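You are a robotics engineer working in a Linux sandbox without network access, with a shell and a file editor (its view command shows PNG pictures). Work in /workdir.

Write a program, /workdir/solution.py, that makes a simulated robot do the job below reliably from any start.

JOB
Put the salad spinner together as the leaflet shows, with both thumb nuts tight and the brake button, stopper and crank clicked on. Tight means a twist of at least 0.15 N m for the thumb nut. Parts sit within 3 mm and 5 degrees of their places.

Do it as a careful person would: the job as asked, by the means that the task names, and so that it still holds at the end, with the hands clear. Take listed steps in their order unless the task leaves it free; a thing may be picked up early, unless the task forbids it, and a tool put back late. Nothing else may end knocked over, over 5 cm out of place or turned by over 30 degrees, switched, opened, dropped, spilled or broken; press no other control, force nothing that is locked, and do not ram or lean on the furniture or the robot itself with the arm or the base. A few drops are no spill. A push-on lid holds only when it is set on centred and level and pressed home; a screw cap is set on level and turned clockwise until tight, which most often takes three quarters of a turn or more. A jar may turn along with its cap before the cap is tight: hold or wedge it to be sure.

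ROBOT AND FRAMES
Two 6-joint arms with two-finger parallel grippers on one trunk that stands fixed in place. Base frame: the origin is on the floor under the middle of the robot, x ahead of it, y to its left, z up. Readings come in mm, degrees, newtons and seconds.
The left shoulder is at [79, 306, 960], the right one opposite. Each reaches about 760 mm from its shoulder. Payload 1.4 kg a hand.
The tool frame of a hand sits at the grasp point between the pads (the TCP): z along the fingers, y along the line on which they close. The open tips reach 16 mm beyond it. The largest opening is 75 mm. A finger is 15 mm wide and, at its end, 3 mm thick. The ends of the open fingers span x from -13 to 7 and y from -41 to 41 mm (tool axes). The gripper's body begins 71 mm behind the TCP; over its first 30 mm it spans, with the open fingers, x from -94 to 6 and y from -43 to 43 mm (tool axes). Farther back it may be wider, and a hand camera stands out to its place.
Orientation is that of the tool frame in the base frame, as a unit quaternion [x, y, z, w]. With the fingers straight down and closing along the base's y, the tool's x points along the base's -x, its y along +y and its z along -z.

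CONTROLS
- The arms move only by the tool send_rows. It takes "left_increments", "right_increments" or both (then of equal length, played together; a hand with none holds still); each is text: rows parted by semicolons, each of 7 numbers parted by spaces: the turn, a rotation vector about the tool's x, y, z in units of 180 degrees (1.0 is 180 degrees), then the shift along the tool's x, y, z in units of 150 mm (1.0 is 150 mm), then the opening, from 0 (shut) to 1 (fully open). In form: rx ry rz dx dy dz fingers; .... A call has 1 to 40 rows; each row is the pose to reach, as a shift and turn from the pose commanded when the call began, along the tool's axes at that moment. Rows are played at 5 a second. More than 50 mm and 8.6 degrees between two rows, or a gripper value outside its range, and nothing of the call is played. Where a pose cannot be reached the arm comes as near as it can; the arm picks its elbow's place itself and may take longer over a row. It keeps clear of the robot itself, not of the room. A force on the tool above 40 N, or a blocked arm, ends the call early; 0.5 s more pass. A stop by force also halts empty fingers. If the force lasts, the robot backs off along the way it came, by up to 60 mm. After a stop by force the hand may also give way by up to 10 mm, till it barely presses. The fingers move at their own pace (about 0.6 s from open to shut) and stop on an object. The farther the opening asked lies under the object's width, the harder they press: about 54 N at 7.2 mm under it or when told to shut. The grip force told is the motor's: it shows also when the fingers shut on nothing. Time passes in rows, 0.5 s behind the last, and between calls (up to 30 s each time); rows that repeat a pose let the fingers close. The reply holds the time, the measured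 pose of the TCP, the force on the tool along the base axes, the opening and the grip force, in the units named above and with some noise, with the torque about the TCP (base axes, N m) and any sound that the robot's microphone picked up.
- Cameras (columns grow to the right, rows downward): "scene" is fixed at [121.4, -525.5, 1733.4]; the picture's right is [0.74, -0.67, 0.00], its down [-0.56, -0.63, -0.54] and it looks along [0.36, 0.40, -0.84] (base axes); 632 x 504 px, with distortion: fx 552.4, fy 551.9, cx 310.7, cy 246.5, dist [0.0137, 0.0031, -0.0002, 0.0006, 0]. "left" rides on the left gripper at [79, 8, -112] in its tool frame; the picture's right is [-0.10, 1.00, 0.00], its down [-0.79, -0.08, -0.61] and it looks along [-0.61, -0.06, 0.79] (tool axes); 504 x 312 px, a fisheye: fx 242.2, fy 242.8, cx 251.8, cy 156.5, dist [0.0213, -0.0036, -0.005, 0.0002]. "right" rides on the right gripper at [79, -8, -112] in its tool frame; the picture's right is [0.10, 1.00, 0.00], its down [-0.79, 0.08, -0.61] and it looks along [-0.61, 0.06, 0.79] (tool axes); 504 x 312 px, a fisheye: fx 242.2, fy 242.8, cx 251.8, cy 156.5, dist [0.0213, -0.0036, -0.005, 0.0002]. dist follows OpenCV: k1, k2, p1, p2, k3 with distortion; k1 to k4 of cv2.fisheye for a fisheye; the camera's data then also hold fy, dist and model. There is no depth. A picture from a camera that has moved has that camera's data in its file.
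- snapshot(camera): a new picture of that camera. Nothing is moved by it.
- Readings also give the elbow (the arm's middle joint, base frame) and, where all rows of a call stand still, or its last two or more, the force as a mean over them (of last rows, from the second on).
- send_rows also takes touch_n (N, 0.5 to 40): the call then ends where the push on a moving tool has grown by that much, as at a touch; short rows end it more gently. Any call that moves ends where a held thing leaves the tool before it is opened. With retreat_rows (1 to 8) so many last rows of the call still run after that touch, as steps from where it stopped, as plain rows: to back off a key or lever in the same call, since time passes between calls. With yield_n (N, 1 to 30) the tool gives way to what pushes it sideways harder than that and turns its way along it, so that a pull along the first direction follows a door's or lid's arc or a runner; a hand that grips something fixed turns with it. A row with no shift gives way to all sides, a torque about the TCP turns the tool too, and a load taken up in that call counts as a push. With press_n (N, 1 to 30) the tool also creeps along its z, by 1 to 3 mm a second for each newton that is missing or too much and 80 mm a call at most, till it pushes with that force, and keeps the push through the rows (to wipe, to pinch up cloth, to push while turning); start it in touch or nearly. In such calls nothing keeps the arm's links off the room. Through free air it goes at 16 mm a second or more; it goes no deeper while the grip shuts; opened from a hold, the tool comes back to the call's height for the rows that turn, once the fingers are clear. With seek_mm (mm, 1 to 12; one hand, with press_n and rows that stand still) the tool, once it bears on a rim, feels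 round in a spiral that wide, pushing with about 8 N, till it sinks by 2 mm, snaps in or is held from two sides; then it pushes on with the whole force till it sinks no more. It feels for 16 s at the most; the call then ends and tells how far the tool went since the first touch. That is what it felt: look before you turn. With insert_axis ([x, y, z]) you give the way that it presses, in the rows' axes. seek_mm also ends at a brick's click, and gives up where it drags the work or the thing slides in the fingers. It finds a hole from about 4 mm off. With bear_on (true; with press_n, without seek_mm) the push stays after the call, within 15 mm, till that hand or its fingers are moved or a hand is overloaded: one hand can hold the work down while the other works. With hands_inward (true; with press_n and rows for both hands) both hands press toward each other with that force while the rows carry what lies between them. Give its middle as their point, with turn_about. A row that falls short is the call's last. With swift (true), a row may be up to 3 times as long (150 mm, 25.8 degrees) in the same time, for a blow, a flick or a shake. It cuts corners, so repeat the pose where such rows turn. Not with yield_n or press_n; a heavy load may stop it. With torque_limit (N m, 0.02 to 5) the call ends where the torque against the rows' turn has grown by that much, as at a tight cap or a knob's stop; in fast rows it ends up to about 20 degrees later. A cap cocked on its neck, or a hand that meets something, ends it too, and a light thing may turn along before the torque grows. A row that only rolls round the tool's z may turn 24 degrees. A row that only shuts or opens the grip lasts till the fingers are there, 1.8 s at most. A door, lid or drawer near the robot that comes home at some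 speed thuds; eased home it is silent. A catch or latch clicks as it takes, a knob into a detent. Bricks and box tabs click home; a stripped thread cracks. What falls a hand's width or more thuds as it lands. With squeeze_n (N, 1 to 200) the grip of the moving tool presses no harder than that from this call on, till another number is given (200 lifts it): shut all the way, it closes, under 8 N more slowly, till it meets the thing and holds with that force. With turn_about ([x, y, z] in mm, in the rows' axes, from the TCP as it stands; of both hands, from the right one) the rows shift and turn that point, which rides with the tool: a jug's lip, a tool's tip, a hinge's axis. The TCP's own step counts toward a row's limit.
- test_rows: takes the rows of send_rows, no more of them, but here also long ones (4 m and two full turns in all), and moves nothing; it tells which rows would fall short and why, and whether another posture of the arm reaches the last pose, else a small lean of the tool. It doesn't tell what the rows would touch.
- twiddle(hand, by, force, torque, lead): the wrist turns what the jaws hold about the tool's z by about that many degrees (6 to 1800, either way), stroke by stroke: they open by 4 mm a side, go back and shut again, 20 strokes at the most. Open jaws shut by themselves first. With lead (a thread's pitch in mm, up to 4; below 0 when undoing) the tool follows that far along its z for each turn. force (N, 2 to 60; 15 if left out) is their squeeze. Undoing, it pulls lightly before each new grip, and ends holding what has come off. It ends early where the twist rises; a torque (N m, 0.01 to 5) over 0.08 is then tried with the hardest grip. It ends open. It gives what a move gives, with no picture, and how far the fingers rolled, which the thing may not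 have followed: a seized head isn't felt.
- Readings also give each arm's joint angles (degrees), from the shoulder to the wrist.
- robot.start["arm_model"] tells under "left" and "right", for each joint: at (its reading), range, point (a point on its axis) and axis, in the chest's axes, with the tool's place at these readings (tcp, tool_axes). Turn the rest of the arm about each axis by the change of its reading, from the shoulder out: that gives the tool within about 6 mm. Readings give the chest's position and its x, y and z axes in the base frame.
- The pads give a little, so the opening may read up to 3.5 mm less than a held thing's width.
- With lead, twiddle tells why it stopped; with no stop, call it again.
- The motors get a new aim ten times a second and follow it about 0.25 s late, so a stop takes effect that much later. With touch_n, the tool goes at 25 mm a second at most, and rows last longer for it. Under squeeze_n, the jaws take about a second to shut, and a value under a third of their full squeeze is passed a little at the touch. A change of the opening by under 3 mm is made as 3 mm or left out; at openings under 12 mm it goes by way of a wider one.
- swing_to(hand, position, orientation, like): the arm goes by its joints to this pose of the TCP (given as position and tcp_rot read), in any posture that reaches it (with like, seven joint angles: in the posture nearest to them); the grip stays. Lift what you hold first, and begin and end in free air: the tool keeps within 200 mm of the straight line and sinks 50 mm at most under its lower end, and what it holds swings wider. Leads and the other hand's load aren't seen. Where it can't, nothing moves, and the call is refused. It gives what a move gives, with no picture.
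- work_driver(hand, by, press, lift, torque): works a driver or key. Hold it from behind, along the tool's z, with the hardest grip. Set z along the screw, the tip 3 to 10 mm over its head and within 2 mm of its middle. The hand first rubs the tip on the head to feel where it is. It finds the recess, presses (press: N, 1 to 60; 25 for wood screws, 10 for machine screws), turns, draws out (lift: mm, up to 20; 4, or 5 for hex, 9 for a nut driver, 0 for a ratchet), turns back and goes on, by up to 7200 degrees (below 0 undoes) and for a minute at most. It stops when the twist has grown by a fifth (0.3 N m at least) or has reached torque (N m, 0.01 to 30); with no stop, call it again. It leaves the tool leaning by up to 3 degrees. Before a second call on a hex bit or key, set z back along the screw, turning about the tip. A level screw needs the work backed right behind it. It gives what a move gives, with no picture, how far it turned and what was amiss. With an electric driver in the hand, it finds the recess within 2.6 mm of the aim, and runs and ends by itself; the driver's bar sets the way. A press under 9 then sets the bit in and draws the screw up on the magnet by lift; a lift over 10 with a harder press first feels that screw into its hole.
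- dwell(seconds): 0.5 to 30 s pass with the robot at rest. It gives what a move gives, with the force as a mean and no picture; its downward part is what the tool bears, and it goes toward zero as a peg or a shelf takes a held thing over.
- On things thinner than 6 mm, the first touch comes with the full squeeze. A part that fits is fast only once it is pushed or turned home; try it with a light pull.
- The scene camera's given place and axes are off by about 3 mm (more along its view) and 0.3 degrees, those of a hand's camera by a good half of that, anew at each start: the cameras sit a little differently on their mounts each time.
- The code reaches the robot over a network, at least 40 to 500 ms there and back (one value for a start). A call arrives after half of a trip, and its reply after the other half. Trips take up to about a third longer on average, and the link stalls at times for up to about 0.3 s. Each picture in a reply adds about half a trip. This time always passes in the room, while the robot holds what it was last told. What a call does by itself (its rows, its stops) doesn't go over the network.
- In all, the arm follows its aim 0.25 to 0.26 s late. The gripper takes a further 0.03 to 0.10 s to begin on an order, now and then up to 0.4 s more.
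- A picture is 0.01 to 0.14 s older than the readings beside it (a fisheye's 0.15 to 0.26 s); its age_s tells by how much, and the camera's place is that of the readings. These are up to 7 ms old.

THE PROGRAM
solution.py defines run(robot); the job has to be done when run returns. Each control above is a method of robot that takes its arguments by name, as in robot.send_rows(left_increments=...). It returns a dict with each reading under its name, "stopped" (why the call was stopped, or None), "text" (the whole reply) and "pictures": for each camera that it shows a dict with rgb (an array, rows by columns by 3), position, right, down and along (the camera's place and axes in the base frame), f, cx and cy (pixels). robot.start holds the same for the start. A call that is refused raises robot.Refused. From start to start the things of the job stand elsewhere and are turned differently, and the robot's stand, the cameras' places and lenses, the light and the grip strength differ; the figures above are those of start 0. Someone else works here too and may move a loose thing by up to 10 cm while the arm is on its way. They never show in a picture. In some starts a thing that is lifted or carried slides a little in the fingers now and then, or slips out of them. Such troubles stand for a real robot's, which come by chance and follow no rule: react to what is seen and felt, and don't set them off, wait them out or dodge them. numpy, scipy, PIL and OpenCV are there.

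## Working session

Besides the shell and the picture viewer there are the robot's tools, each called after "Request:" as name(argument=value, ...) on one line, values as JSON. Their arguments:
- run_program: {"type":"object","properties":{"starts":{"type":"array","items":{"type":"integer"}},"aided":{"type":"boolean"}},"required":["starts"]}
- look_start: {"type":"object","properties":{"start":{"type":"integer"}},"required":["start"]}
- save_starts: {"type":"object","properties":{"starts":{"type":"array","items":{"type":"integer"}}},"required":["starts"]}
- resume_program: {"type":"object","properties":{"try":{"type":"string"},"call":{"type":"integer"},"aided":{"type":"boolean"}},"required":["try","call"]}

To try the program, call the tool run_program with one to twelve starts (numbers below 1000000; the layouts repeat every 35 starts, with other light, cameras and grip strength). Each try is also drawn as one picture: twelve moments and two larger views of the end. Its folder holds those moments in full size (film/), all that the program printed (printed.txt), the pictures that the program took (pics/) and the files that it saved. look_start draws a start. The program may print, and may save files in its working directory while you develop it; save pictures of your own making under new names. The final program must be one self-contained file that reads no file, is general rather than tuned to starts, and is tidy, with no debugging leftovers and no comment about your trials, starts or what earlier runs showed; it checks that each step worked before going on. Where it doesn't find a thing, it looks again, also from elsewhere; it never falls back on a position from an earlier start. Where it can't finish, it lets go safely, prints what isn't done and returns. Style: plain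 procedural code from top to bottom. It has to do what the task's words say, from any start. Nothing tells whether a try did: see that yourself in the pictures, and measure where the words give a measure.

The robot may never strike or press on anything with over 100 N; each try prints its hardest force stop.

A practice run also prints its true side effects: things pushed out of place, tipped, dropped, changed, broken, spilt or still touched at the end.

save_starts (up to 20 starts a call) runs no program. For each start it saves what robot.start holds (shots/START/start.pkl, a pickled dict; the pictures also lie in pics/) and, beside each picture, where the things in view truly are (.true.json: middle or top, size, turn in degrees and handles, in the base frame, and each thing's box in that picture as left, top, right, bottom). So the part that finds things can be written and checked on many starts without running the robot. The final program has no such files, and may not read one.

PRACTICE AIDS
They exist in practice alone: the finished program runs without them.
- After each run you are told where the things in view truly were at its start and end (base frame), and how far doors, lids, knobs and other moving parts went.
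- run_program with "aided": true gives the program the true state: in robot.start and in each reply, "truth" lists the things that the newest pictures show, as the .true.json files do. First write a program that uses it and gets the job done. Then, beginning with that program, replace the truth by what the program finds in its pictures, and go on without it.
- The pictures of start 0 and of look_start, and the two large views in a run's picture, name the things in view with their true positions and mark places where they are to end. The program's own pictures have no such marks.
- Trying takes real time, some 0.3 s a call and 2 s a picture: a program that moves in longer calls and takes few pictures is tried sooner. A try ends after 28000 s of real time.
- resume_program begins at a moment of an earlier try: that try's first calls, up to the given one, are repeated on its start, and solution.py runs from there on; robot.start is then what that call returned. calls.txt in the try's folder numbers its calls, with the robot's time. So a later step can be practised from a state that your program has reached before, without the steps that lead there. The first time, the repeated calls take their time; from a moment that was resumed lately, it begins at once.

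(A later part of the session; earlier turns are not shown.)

```bash
cd /workdir/dev; cat h.py
```

```text
# ---------------------------------------------------------------- handling

def grip(point, width, turns=None, slack=22.0, lean=0.0, cost=0.0):
    """The fingertips go down to point, either side of a part so wide; turns lists the headings that suit it."""
    return {"point": np.array(point, float), "width": width, "turns": turns, "slack": slack, "lean": lean, "cost": cost}


FINGERTIPS = np.array([[7.0, 0.0, 16.0], [-4.0, 0.0, 16.0]])
GRIPS = {
    "bowl": [grip(rot("z", way) @ (83.5, 0, 74), 3, [way + 90 * side], 26, 10 * side) for way in range(-60, 241, 20) for side in (-1, 1)],
    "basket": [grip((0, 0, 55), 21)],
    "lid": [grip(WELL + (3,), 21.6)],
    "pinion": [grip((0, 0, 3), 21, range(30, 360, 60))],
    "idler gear": [grip((0, 0, 3), 19)],
    "drive gear": [grip((0, 0, 16), 8.4)],
    "cover": [grip((x, 0, 5), 55.6, (0, 180), cost=(x - 20) / 10) for x in (20, 35, 50)]
    + [grip((-12, 44 * side, -1), 19.8, [-90 * side], cost=14.0) for side in (-1, 1)],
    "first nut": [grip((0, 0, 18), 24.3)],
    "second nut": [grip((0, 0, 18), 24.3)],
    "spring": [grip((0, 0, 15), 12)],
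    "button": [grip((0, 0, 9), 28, slack=16)],
    "stopper": [grip((0, 0, 10), 21.4, slack=18)],
    "crank": [grip((0, 0, 3), 52.4, slack=13)],
}
# Where on its axis a fallen part is taken, and how wide it is there.
SIDE_GRIPS = {"pinion": ((0, 0, 5), 22), "idler gear": ((0, 0, 5), 19), "drive gear": ((0, 0, 5), 44), "cover": ((55, 0, 9), 55.6),
              "first nut": ((0, 0, 22.7), 24.3), "second nut": ((0, 0, 22.7), 24.3), "spring": ((0, 0, 15), 12),
              "button": ((0, 0, 12), 28), "stopper": ((0, 0, 14), 21.4), "crank": ((0, 0, 6), 52.4)}


def side_grip(name):
    """The grip on a fallen part: across the axis that it has tipped about."""
    T, (point, width) = THINGS[name], SIDE_GRIPS[name]
    depth = min(5.0, apply(T, point)[2] - foot_of(name, T) - 2.5)
    return grip(point - depth * T[2, :3], width, (0, 180), min(22.0, 74 - width))


def headroom(name):
    """How far a part is taken straight up or down."""
    return 90.0 if name == "basket" else 50.0


def grip_pose(point, axes):
    return pose(point - np.r_[10 * axes[:2, 2], (FINGERTIPS @ axes[2]).min()], axes)


def reach_cost(hand, name, T):
    return strain(hand, T) + strain(hand, shifted(T, UP * headroom(name))) / 2


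def crowding(hand, T, width, ignored):
    return math.inf if joints_for(hand, T) is None else max(0.0, 7 - clearance(T, width, ignored)) ** 2 / 2


def grip_options(hand, name):
    """The ways for a hand to take a part where it stands: their costs, their grips and the TCP's poses on the part."""
    T, options = THINGS[name], []
    for choice in [side_grip(name)] if fallen(T) else GRIPS[name]:
        point = apply(T, choice["point"])
        free = bearing(point - ARM_BASE[hand]) + np.arange(-90, 91, 15)
        for heading in free if choice["turns"] is None else bearing(T[:3, 1]) - 90 + np.array(choice["turns"]):
            for tilt in range(-40, 45, 4) if fallen(T) else range(-8, 41, 8):
                tool = grip_pose(point, hand_axes(heading, tilt, choice["lean"]))
                cost = choice["cost"] + (tilt / 16) ** 2 + reach_cost(hand, name, tool) + 3 * (name in SIDE[other_hand(hand)])
                if cost < 40:
                    options.append((cost + crowding(hand, tool, choice["width"] + choice["slack"] - 6, [name]), choice, inverse(T) @ tool))
    return [option for option in options if option[0] < 60]


def carry_costs(hand, name, options, goals):
    """The cost of each of an array of goals with each way to grip."""
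    holds = np.array([option[2] for option in options]).reshape(-1, 4, 4)
    return [option[0] for option in options] + reach_cost(hand, name, goals[..., None, :, :] @ holds)


def plan_carry(name, goals, extra=0.0):
    """The best hand, grip and goal for a part; extra is a further cost of each goal."""
    best = {"cost": math.inf}
    for hand in ARMS:
        options = grip_options(hand, name)
        bounds = carry_costs(hand, name, options, goals) + np.reshape(extra, (-1, 1))
        for k, option in zip(*np.unravel_index(np.argsort(bounds, None)[:300], bounds.shape)):
            if bounds[k, option] >= best["cost"]:
                break
            _, choice, hold = options[option]
            bases = ["bowl", "lid"] if apart(goals[k], THINGS["bowl"]) < 80 else []
            cost = bounds[k, option] + crowding(hand, goals[k] @ hold, choice["width"] + 8, [name] + bases)
            if cost < best["cost"] and (name != "bowl" or bowl_way(hand, THINGS[name], goals[k], hold)):
                best = {"cost": cost, "hand": hand, "grip": choice, "hold": hold, "goal": goals[k]}
    if best["cost"] == math.inf:
        raise Trouble("neither hand can take the %s to its place" % name)
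    print('plan',name,best['hand'],'cost %.1f'%best['cost'],'grip',best['grip']['point'],'q',joints_for(best['hand'],THINGS[name]@best['hold']).round(),joints_for(best['hand'],best['goal']@best['hold']).round(),'tilt %.0f'%np.degrees(np.arccos(-best['hold'][2,2])))  #D
    return best


def bowl_way(hand, start, goal, hold):
    """Joint angles that take the lifted bowl straight to goal, turning it about its middle; None if there are none."""
    step = difference(goal, start)
    for turn in (step[5], step[5] - math.copysign(360, step[5])):
        way = [joints_for(hand, shifted(nudged(start, share * np.r_[step[:5], turn]), UP * headroom("bowl")) @ hold)
               for share in np.linspace(0, 1, 16)]
        if all(q is not None for q in way) and np.abs(np.diff(way, axis=0)).max() < 40:
            return way
    return None


def in_hand(hand):
    """The pose of the held part in the tool's axes; for an empty hand, that of the TCP."""
    return ARMS[hand]["held"]["place"] if ARMS[hand]["held"] else np.eye(4)


def held_pose(hand):
    return true_tool(hand, read_joints(hand)) @ in_hand(hand)


def in_grip(hand):
    return abs(finger_gap(hand) - ARMS[hand]["held"]["width"]) < 5


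def fit_held(view, name, guess):
    """Fits a held part close to a guess. Returns how well the picture bears it out, and its pose."""
    line = guess[:3, 3] - view["camera"][:3, 3]
    across = np.cross(line, UP) / np.linalg.norm(np.cross(line, UP))
    ways = np.column_stack([across, np.cross(across, line) / np.linalg.norm(line), line / np.linalg.norm(line)])
    spread = [2, 2, 2 if PARTS[name]["radius"] > 25 else 0.01, 1.5, 1.5, 4 if PARTS[name]["marker"] else 0.01]

    def placing(x):
        return nudged(guess, np.r_[ways @ x[:3], x[3:]])

    x, _, quality, _ = fit(view, PARTS[name]["solids"], lambda x: inverse(view["camera"]) @ placing(x), spread, (6, 4, 3, 2, 2), [])
    return quality, placing(x)


def fit_slipped(view, name, guess):
    """The same for a part that has slid down, tipped or turned between the pads."""
    pads = apply(view["tool"], (0, 0, 10))

    def placing(x):
        return nudged(pose(pads), np.r_[-UP * x[0], view["tool"][:3, 1] * x[1] + UP * x[2]]) @ pose(-pads) @ guess

    spread, reaches = [10, 10, 10 if PARTS[name]["marker"] else 0.01], (30, 20, 14, 9, 6) if name in LARGE else (6, 4, 3)
    x = fit(view, PARTS[name]["solids"], lambda x: inverse(view["camera"]) @ placing(x), spread, reaches, [])[0]
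    return fit_held(view, name, placing(x))


def see_held(view):
    """Measures how the part sits in the hand."""
    held = ARMS[view["side"]]["held"]
    name, guess = held["name"], view["tool"] @ held["place"]
    if not in_grip(view["side"]):
        raise Trouble("the %s isn't in the grip" % name)
    quality, T = fit_held(view, name, guess)
    q0=quality  #D
    if quality < 0.75 and (name in LARGE[1:] or "nut" in name):
        slips = [fit_slipped(view, name, shifted(guess, -UP * depth)) for depth in ((0, 10, 20) if name in LARGE else (0,))]
        quality, T = max([(quality, T)] + [slip for slip in slips if slip[0] > max(0.6, quality + 0.12)], key=lambda found: found[0])
    print('  held',name,'q%.2f'%quality,'SLIP from %.2f'%q0 if q0!=quality else '',difference(T,guess).round(1),'gap',finger_gap(view['side']),error(name,T if quality>.4 else guess))  #D
    if quality > 0.4:
        held["place"] = inverse(view["tool"]) @ T


def pushing(hand, q, force):
    """The aim that makes the arm, resting at q, push down with that force."""
    return q - np.degrees(jacobian(hand, q)[2]) / 1000 * force / STIFFNESS


def relax(robot, hand):
    play(robot, hand, [read_joints(hand) - ARMS[hand]["sag"]] * 3)


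def release(robot, hand):
    arm = ARMS[hand]
    relax(robot, hand)
    name = arm["held"]["name"]
    THINGS[name], arm["held"] = upright(held_pose(hand)), None
    set_fingers(robot, hand, max(finger_gap(hand), 10) + 12)
    lift(robot, hand, 45)


def press(robot, hand, goal, force, sink=0.0, count=6):
    """Takes the held part so much farther down toward goal and pushes there, shaking off the joints' friction.

    Returns how far above goal the part ends.
    """
    arm = ARMS[hand]
    T = shifted(goal, UP * (held_pose(hand)[2, 3] - goal[2, 3] - sink)) @ inverse(in_hand(hand))
    last = pushing(hand, straight(hand, T, T)[0] - arm["sag"], force)
    shares = np.minimum(1.0, np.arange(1, 2 * count + 1) / count)
    shakes = np.repeat(np.linspace(1.3, 0.9, count) * (-1) ** np.arange(count), 2)
    play(robot, hand, [arm["command"] + share * (last - arm["command"]) + shake * SHAKE
                       for share, shake in zip(shares, shakes)] + [last] * 2)
    print('    press',force,'%.1f'%sink,difference(held_pose(hand),goal).round(1),'F',arm['reply'][hand+'_force'],arm['heard'])  #D
    return held_pose(hand)[2, 3] - goal[2, 3]


def rub(robot, hand, goal, radius, turn):
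    """Bears down lightly and takes the held part round over goal, then turns it to and fro, so that it drops in."""
    over = shifted(goal, UP * (held_pose(hand)[2, 3] - goal[2, 3] - 2))
    way = [shifted(over, rot("z", angle)[:, 0] * radius * min(1, angle / 120, (840 - angle) / 120)) for angle in range(30, 841, 30)]
    way += [over @ pose(axes=rot("z", turn * math.sin(angle))) for angle in np.linspace(0, 2 * math.pi, 25)[1:] if turn]
    way = [T @ inverse(in_hand(hand)) for T in way]
    play(robot, hand, leading(hand, [pushing(hand, straight(hand, T, T)[0] - ARMS[hand]["sag"], 2) for T in way]))
    print('    rub',turn,difference(held_pose(hand),goal).round(1))  #D


def line_up(robot, hand, goal, height=7.0):
    """Brings the held part to where a turn of the shoulder alone lowers it on to goal; returns the rise for one degree."""
    arm, place = ARMS[hand], in_hand(hand)
    T = goal @ inverse(place)
    q = straight(hand, T, T)[0]
    q[1] += height / jacobian(hand, q)[2, 1]
    move(robot, hand, true_tool(hand, q), 12.0)
    if arm["held"] or np.linalg.norm(jacobian(hand, q)[:3] @ (read_joints(hand) - q)) > 4:
        arrive(robot, hand, q, 3.0)
    for attempt in range(4):
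        now = read_joints(hand)
        here = true_tool(hand, now) @ place
        levers = np.column_stack([difference(true_tool(hand, now + 0.01 * unit) @ place, here) / 0.01 for unit in np.eye(6)])
        miss = difference(goal, here)
        step = np.linalg.solve(levers[np.ix_([0, 1, 2, 5], [1, 3, 4, 5])], miss[[0, 1, 2, 5]])
        off = miss[:2] - levers[:2, 1] * miss[2] / levers[2, 1]
        print('    off',off.round(2),miss[2:].round(1))  #D
        if np.linalg.norm(off) < (0.7 if arm["held"] else 1.2) + 0.15 * attempt or attempt == 3:
            return levers[2, 1]
        play(robot, hand, settling(np.r_[arm["command"][:3], now[3:] + step[1:]], WRIST, 1.4, 8))


def lower(robot, hand, goal, beyond=0.0):
    """Lines up over goal and lets the shoulder sink, till the part is at goal or so far beyond it, or bears on something."""
    arm, lever = ARMS[hand], line_up(robot, hand, goal)
    for _ in range(5):
        rest, shoulder = held_pose(hand)[2, 3] - goal[2, 3] + beyond, read_joints(hand)[1]
        lead, q = arm["command"][1] - shoulder, arm["command"].copy()
        if (rest < 1.2 and (beyond or rest > -1.8)) or lead > FRICTION[1] + 0.9:
            break
        q[1] = max(q[1], shoulder + 0.6 * FRICTION[1]) - rest / lever
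        start = arm["command"] - np.eye(6)[1] * (2 * lead + 2.2) * (rest < 0)
        play(robot, hand, [start] * 3 * int(rest < 0) + list(np.linspace(start, q, 5)[1:]) + [q])
    print('  lowered',_,difference(held_pose(hand),goal).round(1),ARMS[hand]['reply'][hand+'_force'])  #D


def push_down(robot, hand, goal, forces):
    """Works the held part down toward goal, with the next of the forces whenever it sticks. Returns its height over goal."""
    height = held_pose(hand)[2, 3] - goal[2, 3]
    for force in forces:
        last = math.inf
        while last - height > 1.5 and height > -6:
            last, height = height, press(robot, hand, goal, force, np.clip(height, 0, 4) if force < 3 else 0.0)
    return height


def pick(robot, name, plan):
    hand, choice, planned = plan["hand"], plan["grip"], THINGS[name]
    arm = ARMS[hand]
    arm["opening"] = min(1.0, (choice["width"] + choice["slack"]) / 75)
    for height in (50, 25):
        go(robot, hand, shifted(THINGS[name] @ plan["hold"], UP * height))
        view = look(robot, hand)
        seen = sight(view, name)
        if seen:
            print('  pick look',name,'q%.2f'%seen['quality'],difference(seen['pose'],THINGS[name]).round(1),error(name,seen['pose']))  #D
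            note_place(name, seen["pose"])
        if seen is None or apart(THINGS[name], planned) > 15 or np.linalg.norm(difference(THINGS[name], planned)[3:]) > 20:
            raise Trouble("the %s isn't where it was" % name)
        if name not in LARGE:
            # A picture tells little of how far off a small part is, so that much is kept from the look before.
            line = (THINGS[name] - view["camera"])[:3, 3]
            THINGS[name] = shifted(THINGS[name], line * (line @ (planned - THINGS[name])[:3, 3]) / (line @ line))
    lower(robot, hand, THINGS[name] @ plan["hold"])
    set_fingers(robot, hand, 0, 6)
    origin = THINGS.pop(name)
    arm["held"] = {"name": name, "place": inverse(held_pose(hand)) @ origin, "width": choice["width"], "origin": origin}
    if not in_grip(hand):
        raise Trouble("the grip on the %s is wrong" % name)
    lift(robot, hand, headroom(name), 8.0)
    see_held(look(robot, hand))


def set_down(robot, hand, goal):
    """Stands the held part on the table or a tray."""
    name, T = ARMS[hand]["held"]["name"], goal @ inverse(in_hand(hand))
    go(robot, hand, shifted(T, UP * headroom(name)))
    move(robot, hand, shifted(T, UP * 8), 8.0)
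    push_down(robot, hand, goal, (0, 2))
    release(robot, hand)
    THINGS[name] = upright(THINGS[name], goal[2, 3])


def benches(name, tilt, start):
    """Poses at that tilt for a part to be let go at, on level ground with room round about; and the cost of going there from start."""
    radius = PARTS[name]["radius"]
    free = (GROUND["level"] > 1.4 * radius + 15) & (GRID[..., 0] > GROUND["front"])
    for other, T in THINGS.items():
        if other != name:
            free &= distance_map(middle_of(other, T)) > PARTS[other]["radius"] + max(60, 1.6 * radius)
    leaning = resting(name, np.array([-radius * (tilt > 30), 0, 0]), tilt, 0)
    goals = np.array([pose(np.r_[point[:2], ground_height(point)], rot("z", turn)) @ leaning
                      for point in GRID[::4, ::4][free[::4, ::4]] for turn in range(0, 360, 30)]).reshape(-1, 4, 4)
    ways = np.linalg.norm(goals[:, None, :2, 3] - [start[:2, 3], ARM_BASE["left"][:2], ARM_BASE["right"][:2]], axis=2)
    return goals, (ways[:, 0] / 120) ** 2 + (ways[:, 1:].min(1) / 200) ** 2


def free_spot(hand):
    """Where to stand the held part for a while: on level ground within easy reach, else where it came from."""
    held = ARMS[hand]["held"]
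    if held["name"] in LARGE:
        return held["origin"]
    goals, costs = benches(held["name"], 0, held["origin"])
    tools = goals @ inverse(held["place"])
    costs = costs + reach_cost(hand, held["name"], tools)
    return next((goals[k] for k in np.argsort(costs)[:200]
                 if costs[k] < 40 and crowding(hand, tools[k], held["width"] + 22, ()) == 0), held["origin"])
```

```bash
cd /workdir/dev; cat p.py; cat j1.py
```

```text
# ---------------------------------------------------------------- the parts

TABLE, TRAY, PEG = 740.0, 744.0, 750.0
WELL, PORT, DRIVE, IDLER, STUDS = (-54.0, 0.0), (36.0, -56.1), (54.0, 0.0), (22.0, 0.0), ((-12.0, 46.0), (-12.0, -46.0))


def mark(radius, height, x=0.0, y=0.0):
    return solid("mark", circle(radius, x, y), height - 1, height, edges="m")


def underside(outline, height):
    """A mark that shows from below."""
    return moved(solid("mark", outline, -height - 1, -height, edges="m"), pose(axes=rot("x", 180)))


def part(solids, colour, seed, area, radius, levels=(TRAY, TABLE), marker=None, bulk=None, falls=None):
    """A model, sought as a patch of colour of about that area around seed. Marker shows how it is turned.

    It takes up that radius around seed, and its origin lies at one of the levels: on a tray, or on the table.
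    Falls lists the tilts that it may rest at after a fall, each with the tilts to let it go at so that it rights itself.
    """
    bulk = [piece for piece in solids if piece["edges"] != "m"] if bulk is None else bulk
    return {"solids": solids, "colour": colour, "seed": np.array(seed, float), "area": area, "radius": radius,
            "levels": levels, "marker": marker, "bulk": bulk, "falls": {0: ()} | (falls or {})}


FORK = [solid("green", rounded_box(-16.7, 16.7, -98.3, -85.5), 80.8, 90, edges="sk"),
        solid("green", rounded_box(9.4, 16.5, -98.5, -89.2), 90, 101, rounded_box(13, 16.6, -98.5, -89.2), "sk"),
        solid("green", rounded_box(-16.5, -9.4, -98.5, -89.2), 90, 101, rounded_box(-16.6, -13, -98.5, -89.2), "sk")]
BASKET_WALL = solid("white", circle(58.4), 0, 67, circle(72.4), "s")
PARTS = {
    "bowl": part([solid("green", circle(10.65), 5.8, 10, edges="s"), solid("green", circle(4), 10, 18, edges="s"),
                  mark(56.1, 1.1), mark(64.1, 1.9), mark(85.6, 90.7)] + FORK,
                 "green", (0, 0, 10), 360, 80, (TABLE, TABLE), ("green", [(x, -92, 88) for x in (-13, -5, 5, 13)]),
                 [solid("hand", circle(70), 0, 91, circle(87), "")] + FORK),
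    "basket": part([BASKET_WALL], "white", (0, 0, 36), 11000, 65,
                   bulk=[BASKET_WALL, solid("white", circle(11), 60, 95, edges="")]),
    "lid": part([solid("green", circle(87.6), -0.3, 0, edges="s"),
                 solid("white", rounded_box(-9.9, 9.9, -100.1, -83.2), -3.2, 1.1, edges="s"),
                 solid("green", circle(10.8, *WELL), 0, 17.1, edges="o"), mark(6.85, 17.1, *WELL),
                 solid("green", circle(11.35, *PORT), 0, 7.4, edges="o"), mark(8.3, 7.4, *PORT), mark(5, 0)]
                + [solid("grey", circle(2.7, *stud), 0, 15.2, edges="s") for stud in STUDS]
                + [solid("grey", circle(1.9, *pin), 0, 9.9, edges="s") for pin in (DRIVE, IDLER)],
                "green lime", (0, 0, 0), 17000, 95, (TRAY + 10.4, TABLE + 10.4),
                ("white", [(x, y, 1) for x in (-5, 0, 5) for y in (-96, -90)])),
    "drive gear": part([solid("white", circle(22.2), 0.3, 10, edges="to"), solid("white", circle(4.1), 10, 31.7, edges="s"),
                        underside(circle(21), 0), underside(circle(2.3), 0)],
                       "white", (0, 0, 8), 1500, 23, (PEG, TABLE), falls={134: (50,)}),
    "idler gear": part([solid("blue", circle(10.05), 0.1, 9.9), mark(2.88, 9.9), underside(circle(2.88), 0.1)],
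                       "blue", (0, 0, 5), 340, 12, (PEG, TABLE), falls={90: (25,)}),
    "pinion": part([solid("yellow", circle(12.0), 0.3, 10), mark(4.1, 10), underside(circle(4.1), 0.3)],
                   "yellow", (0, 0, 5), 470, 13, (PEG, TABLE), falls={90: (25,)}),
    "cover": part([solid("lime", rounded_box(-25.8, 79.8, -27.8, 27.8, 5.8, 17.4), 1, 17.5, edges="s"),
                   solid("lime", rounded_box(-21.9, -2.1, -56, 56), 1, 4.8, edges="s"), mark(4.87, 17.5, *DRIVE),
                   underside(rounded_box(-23.6, 77.6, -25.6, 25.6, 3.6, 15.2), 0)]
                  + [mark(3.3, 4.8, *stud) for stud in STUDS] + [underside(circle(3.3, *stud), 0) for stud in STUDS],
                  "lime", (22, 0, 11), 6300, 45, falls={90: (40,), 180: (66, 89)},
                  marker=("lime", [(72, 0, 17), (66, 20, 17), (66, -20, 17), (-6, 50, 5), (-18, 50, 5), (-6, -50, 5), (-18, -50, 5)])),
    "first nut": part([solid("black", circle(12.25), 17.8, 27.9, edges="s"), solid("black", circle(7.15), 1.3, 17.8, edges="s"),
                       underside(circle(2.8), 0)], "black", (0, 0, 19), 600, 20, falls={73: (4,), 90: (9,), 180: (98,)}),
    "spring": part([solid("wire", circle(6.5), 0, 26, edges="s")], "wire", (0, 0, 13), 300, 7, falls={90: (10,)}),
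    "button": part([solid("red", circle(14.05), 0.8, 21.2), underside(circle(11.3), 0.3)], "red", (0, 0, 11), 850, 15, falls={90: (12,), 180: (102,)}),
    "stopper": part([solid("orange", circle(10.6), 8, 19.9, edges="s"), solid("orange", circle(7.4), 1.9, 8, circle(7.7), "s"),
                     underside(circle(7.2), 0)], "orange", (0, 0, 14), 440, 12, falls={90: (12,), 180: (102,)}),
    "crank": part([solid("grey", circle(26.2), 1.2, 12), solid("lime", circle(5.8, 18, 0), 12.7, 34.6, circle(7.1, 18, 0), "s")],
                  "white", (0, 0, 8), 1800, 27, marker=("lime", [(18, 0, 18), (18, 0, 25), (18, 0, 32)]), falls={149: (62,)}),
}
PARTS["lid"]["bulk"][0] = solid("green", circle(87.6), -11, -4, edges="")
PARTS["second nut"] = PARTS["first nut"]
# With the basket in it, the clear bowl is known by the basket's wall.
FILLED_BOWL = {"solids": [solid("white", circle(58.4), 10, 77, circle(72.4), "s"), mark(85.6, 90.7)] + FORK, "colour": "white",
               "seed": np.array([0.0, 0.0, 46.0]), "area": 11000, "bulk": PARTS["bowl"]["bulk"] + [solid("white", circle(11), 70, 105, edges="")]}
LARGE = ("bowl", "basket", "lid", "cover")

# Where each thing at rest was last seen, by name; the names of those that are put together; and maps of the table.
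THINGS, ASSEMBLY, GROUND = {}, ["bowl"], {}
# The solids of the parts that are fast on the lid, in its axes: they help to see how it lies.
JOINED = {}
CHANCE = np.random.default_rng(0)
GRID = np.stack(np.meshgrid(np.arange(150, 850, 5.0), np.arange(-700, 700, 5.0), TABLE + 2, indexing="ij"), -1)[:, :, 0]


def ground_at(kind, point):
    cell = np.clip(np.round((point[:2] - GRID[0, 0, :2]) / 5).astype(int), 0, np.array(GRID.shape[:2]) - 1)
    return GROUND[kind][cell[0], cell[1]]


def ground_height(point):
    return TRAY if ground_at("tray", point) else TABLE


def distance_map(point):
    return np.linalg.norm((GRID - point)[..., :2], axis=2)


def on_lid(point):
    return "lid" in ASSEMBLY and math.dist(point[:2], THINGS["lid"][:2, 3]) < 85 and point[2] > THINGS["lid"][2, 3] - 1


def upright(T, height=None):
    return pose(T[:3, 3] if height is None else np.r_[T[:2, 3], height], rot("z", bearing(T[:3, 0])))


def tilt_of(T):
    return math.degrees(math.acos(np.clip(T[2, 2], -1, 1)))


def fallen(T):
    return tilt_of(T) > 40


def middle_of(name, T):
    return apply(T, PARTS[name]["seed"])


def foot_of(name, T):
    return min(apply(T, piece["corners"])[:, 2].min() for piece in PARTS[name]["bulk"])


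def resting(name, point, tilt, turn):
    """The pose of a part whose middle is over a point of the ground, with its x raised by tilt and then turned so far."""
    T = pose(axes=rot("z", turn) @ rot("y", -tilt)) @ pose(-PARTS[name]["seed"])
    return shifted(T, point - UP * foot_of(name, T))


def note_place(name, T):
    """Records where a thing is. What is put together with it goes along."""
    if name in ASSEMBLY or tilt_of(T) < 4:
        T = upright(T)
        if name in THINGS and not PARTS[name]["marker"] and not fallen(THINGS[name]):
            T = pose(T[:3, 3], THINGS[name][:3, :3])
    if name == "bowl" and name in THINGS and abs(difference(T, THINGS[name])[5]) < 4:
        T = upright(pose(T[:3, 3], (T + THINGS[name])[:3, :3]))
    if name in ASSEMBLY and name in THINGS:
        change = T @ inverse(THINGS[name])
        THINGS.update({other: change @ THINGS[other] for other in ASSEMBLY})
    THINGS[name] = T


# ---------------------------------------------------------------- the survey

SIDE = {"left": ("cover", "basket", "drive gear", "idler gear", "pinion"),
        "right": ("lid", "crank", "button", "stopper", "first nut", "second nut", "spring")}


def outlooks(hand, scatter=0.0):
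    """Poses high over the table that between them show all of it on this hand's side; scatter varies them."""
    poses = []
    for inward, radius, height, tilt in ((0, 310, 260, 5), (38, 380, 250, 10), (33, 520, 230, 30), (0, 450, 230, 20),
                                         (0, 230, 220, -10), (50, 290, 210, -10), (-28, 350, 230, 10)):
        heading = (CHANCE.uniform(-scatter, scatter) - inward) * np.sign(ARM_BASE[hand][1])
        point = np.r_[ARM_BASE[hand][:2], TABLE + height] + radius * rot("z", heading)[:, 0]
        poses.append(raised(hand, pose(point, hand_axes(heading, tilt)), 0))
    return poses


def note_large_things(view, sightings):
    """Adds what a picture shows of the large things to the sightings, and calibrates the arms by them."""
    for name in ["bowl"] + [name for name in SIDE[view["side"]] if name in LARGE]:
        seen = sight(view, name)
        if seen and np.sqrt(np.diag(seen["covariance"])[:5]).max() < 3 and (name != "basket" or seen["quality"] > 0.8):
            seen["in camera"] = inverse(view["camera"]) @ seen["pose"]
            sightings.append(seen)
        elif seen and name not in THINGS:
            THINGS[name] = upright(seen["pose"], PARTS[name]["levels"][0])
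    if sightings:
        calibrate(sightings)


def glimpses(views, name):
    """Where patches of a large thing's colour lie that could be a part of it, the nearest first."""
    points = []
    for view in views:
        for point, area in patches(view, PARTS[name]["colour"], TABLE + 40):
            if area > 0.3 * PARTS[name]["area"] and point[0] < 700 and abs(point[1] - ARM_BASE[view["side"]][1]) < 500:
                points += [point] * (stands_free(name, point) and all(math.dist(point, other) > 50 for other in points))
    return sorted(points, key=np.linalg.norm)


def survey_side(robot, hand, sightings):
    """Finds the large things on one side and learns the arm's errors by looking at them from several ways."""
    views, main, side = [], SIDE[hand][0], np.sign(ARM_BASE[hand][1])

    def look_from(T, height):
        travel(robot, hand, raised(hand, T, height), height)
        views.append(look(robot, hand))
        note_large_things(views[-1], sightings)

    for T in outlooks(hand):
        if len(views) < 3 or main not in THINGS or ("bowl" not in THINGS and not glimpses(views, "bowl")):
            look_from(T, CRUISE)
    for name in (main, "bowl"):
        for point in glimpses(views, name)[:5]:
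            for turn in (0, 40):
                if name not in THINGS:
                    look_from(viewpoint(hand, point, turn * side, 10, 300), CRUISE)
    for name, turn, tilt, distance in (("bowl", 0, 10, 300), ("bowl", 50, 0, 280), ("bowl", -40, 25, 260), (main, -55, 0, 250),
                                       (main, 0, 30, 200), (main, 55, 10, 220), (main, 0, -10, 260)):
        if name in THINGS:
            point = middle_of(name, THINGS[name]) + UP * (30 if name == "bowl" else 0)
            look_from(viewpoint(hand, point, turn * side, tilt, distance, [name]), TABLE + 140)
    park(robot, hand)
    if sum(seen["view"]["side"] == hand for seen in sightings) < 4:
        raise Trouble("the %s hand saw too little of the %s and the bowl" % (hand, main))
    return views


def map_ground(views):
    """Tells bare table from the trays, and both from all else, by their tints."""
    tints = []
    for view in views:
        eye = view["camera"][:3, 3]
        distance = np.linalg.norm(GRID - eye, axis=2)
        shown = (map_at(view, pixel_lines(view)[1].astype(float), GRID) > 0.9) & (distance < 520)
        scene = [(PARTS[name]["bulk"], shifted(T, -eye)) for name, T in THINGS.items()]
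        shown[shown] = first_hits(scene, ((GRID - eye) / distance[..., None])[shown])[2] < 0
        red, green, blue = cv2.split(np.log(cv2.GaussianBlur(view["image"], (0, 0), 1) + 8))
        tints.append(np.ma.masked_array([map_at(view, tint, GRID) for tint in (red + blue - 2 * green, red - blue)], [~shown] * 2))
    tints = np.ma.median(np.ma.array(tints), axis=0)
    from_bowl = distance_map(THINGS["bowl"][:3, 3])
    purple, warm = (tints - np.ma.median(tints[:, from_bowl < 130], axis=1)[:, None, None]).filled(9.0)
    table = ndimage.median_filter((np.abs(purple) < 0.06) & (np.abs(warm) < 0.2) | (from_bowl < 90), 5)
    tray = ndimage.binary_opening((np.abs(purple - 0.14) < 0.08) & (np.abs(warm - 0.05) < 0.2), np.ones((3, 3)))
    for name in {"basket", "lid"} & set(THINGS):
        tray |= distance_map(THINGS[name][:3, 3]) < 0.9 * PARTS[name]["radius"]
    gap, nearest = ndimage.distance_transform_edt(~(ndimage.binary_opening(table, np.ones((3, 3))) | tray), 5.0, return_indices=True)
    GROUND.update(tray=tray[tuple(nearest)], known=ndimage.binary_fill_holes(gap < 18), room=ndimage.distance_transform_edt(table, 5.0))


def likely_places(views, name):
    """The poses at which the views show a thing, those with the most to bear them out first."""
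    found = [seen for view in views for seen in search_picture(view, name)]
    support = [seen["quality"] + sum(other["quality"] - 0.5 for other in found if apart(other["pose"], seen["pose"]) < 12) for seen in found]
    places = []
    for k in np.argsort(support)[::-1]:
        if all(apart(found[k]["pose"], T) > 12 for T in places):
            places.append(found[k]["pose"])
            if name=='spring': print('  candidate %.2f'%support[k],found[k]['pose'][:3,3].round(),error(name,found[k]['pose']))  #D
    return places


def follow_patch(view, name):
    """Takes a thing that doesn't show whole to be where a patch of its colour lies, if that is well off its old place."""
    model, old = PARTS[name], middle_of(name, THINGS[name])
    for point, area in patches(view, model["colour"], old[2]):
        if 0.3 < area / model["area"] < 2 and 40 < math.dist(point, old) < 150 and stands_free(name, point):
            return note_place(name, shifted(THINGS[name], point - old))
    return None


def look_at(robot, name, turn, tilt, distance, hand=None):
    point = apply(THINGS[name], (0, -20, 60) if name == "bowl" else PARTS[name]["seed"])
    hand = hand or ("left" if point[1] > 0 else "right")
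    go(robot, hand, viewpoint(hand, point, turn, tilt, distance, ["bowl", "basket"] if name in ("bowl", "basket") else [name]))
    return look(robot, hand)


def close_look(robot, name, turn, tilt, distance, hand=None):
    """Looks at a thing from nearby and notes where it is. Returns how far that is from where it was, or None if it doesn't show."""
    view = look_at(robot, name, turn, tilt, distance, hand)
    seen = sight(view, name)
    print('  look',name,view['side'],seen and ('q%.2f'%seen['quality'],difference(seen['pose'],THINGS[name]).round(1),error(name,seen['pose'])))  #D
    if seen is None:
        if name in ASSEMBLY and name in LARGE:
            follow_patch(view, name)
        return None
    shift = math.dist(middle_of(name, seen["pose"])[:2], middle_of(name, THINGS[name])[:2])
    note_place(name, seen["pose"])
    return shift


def confirm(robot, name, T):
    """Whether looks from two sides agree that the thing stands at T."""
    note_place(name, T)
    for turn, tilt, most in ((-25, 15, 15), (25, 15, 5)):
        shift = close_look(robot, name, turn, tilt, 260 if name in LARGE else 190)
        if shift is None or shift > most:
            del THINGS[name]
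            return False
    return True


def seek(robot, name):
    """Looks all over the table for a thing."""
    last = THINGS.pop(name, None)
    for hand in sorted(ARMS, key=lambda hand: name not in SIDE[hand]):
        for T in outlooks(hand, 10.0):
            go(robot, hand, T)
            if any(confirm(robot, name, place) for place in likely_places([look(robot, hand)], name)[:3]):
                if last is not None and not PARTS[name]["marker"]:
                    THINGS[name] = pose(THINGS[name][:3, 3], last[:3, :3])
                return
    raise Trouble("the %s wasn't found" % name)


def locate(robot, name, hand=None):
    """Makes sure where a thing is now."""
    if name not in THINGS:
        return seek(robot, name)
    for turn, tilt, distance in ((0, 10, 220), (40, 10, 280), (-40, 20, 260), (0, 5, 320), (20, 25, 220)):
        shift = close_look(robot, name, turn, tilt, distance + 20 * (name == "bowl"), hand)
        if shift is not None and shift < 10:
            return None
    if name in ASSEMBLY and len(ASSEMBLY) > 1:
        raise Trouble("the %s doesn't show" % name)
    return seek(robot, name)


def likeliest_pose(views, name):
    """Of the poses that a loose part may have near its noted place, the one that the views together bear out best."""
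    middle = middle_of(name, THINGS[name])
    poses = [THINGS[name]] + [seen["pose"] for view in views for seen in search_picture(view, name)[:6]
                              if math.dist(middle_of(name, seen["pose"]), middle) < 20 + PARTS[name]["radius"] / 2]
    # Upside down a part shows more edges, which are harder to match in full.
    scores = [np.mean([sighting(view, name, T, 2, (3, 2, 2))["quality"] for view in views]) + 0.06 * (tilt_of(T) > 170) for T in poses]
    print('  examine',name,' '.join('%.0f:%.2f'%(tilt_of(poses[k]),scores[k]) for k in np.argsort(scores)[::-1] if all(abs(tilt_of(poses[k])-tilt_of(poses[j]))>9 or scores[j]<=scores[k] for j in range(len(poses)))),error(name,poses[np.argmax(scores)]))  #D
    if max(scores) < 0.35:
        del THINGS[name]
        raise Trouble("the %s isn't where it seemed to be" % name)
    return poses[np.argmax(scores)]


def examine(robot, name):
    """Finds how a loose part lies, by looking at it from three sides."""
    locate(robot, name)
    note_place(name, likeliest_pose([look_at(robot, name, turn, 15, 250 if name in LARGE else 190) for turn in (-35, 35, 0)], name))


def survey(robot):
    """Calibrates both arms, maps the table and notes the parts on it."""
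    THINGS.clear()
    GROUND.clear()
    for hand in ARMS:
        ARMS[hand].update(errors=np.zeros(16), calibrated=False, opening=1.0)
        swing(robot, hand, joints_for(hand, rest_pose(hand)))
    sightings = []
    views = survey_side(robot, "right", sightings) + survey_side(robot, "left", sightings)
    if "bowl" not in THINGS:
        seek(robot, "bowl")
    # Both hands look at the bowl once more, in turn, which ties the two arms together.
    for hand in ("right", "left"):
        note_large_things(look_at(robot, "bowl", 0, 10, 300, hand), sightings)
        ARMS[hand]["calibrated"] = True
    print('spells',[(g[0]['name'],''.join(s['view']['side'][0] for s in g)) for g in spells_of_rest(sightings,10)])  #D
    map_ground([pose_view(view) for view in views])
    for hand, names in SIDE.items():
        for name in names:
            if name not in THINGS:
                places = likely_places([view for view in views if view["side"] == hand or name == "spring"], name)
                if name == "spring":
                    any(confirm(robot, name, place) for place in places[:5])
                elif places:
                    THINGS[name] = upright(places[0])


def find_parts(robot):
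    """Seeks the parts that the survey didn't show."""
    for name in SIDE["left"] + SIDE["right"]:
        if name not in THINGS:
            seek(robot, name)
    GROUND["front"] = min(THINGS["bowl"][0, 3], sorted(T[0, 3] for T in THINGS.values())[1])
    pegs = [distance_map(THINGS[name][:3, 3]) for name in ("pinion", "idler gear", "drive gear")]
    trays = ndimage.distance_transform_edt(GROUND["tray"] & GROUND["known"], 5.0) - 10
    GROUND["level"] = np.maximum(GROUND["room"], np.min([trays] + pegs, 0))
    # The parts with hexagons lie square to the cover on their tray.
    for name in ("basket", "pinion", "drive gear"):
        THINGS[name] = pose(THINGS[name][:3, 3], THINGS["cover"][:3, :3])
```

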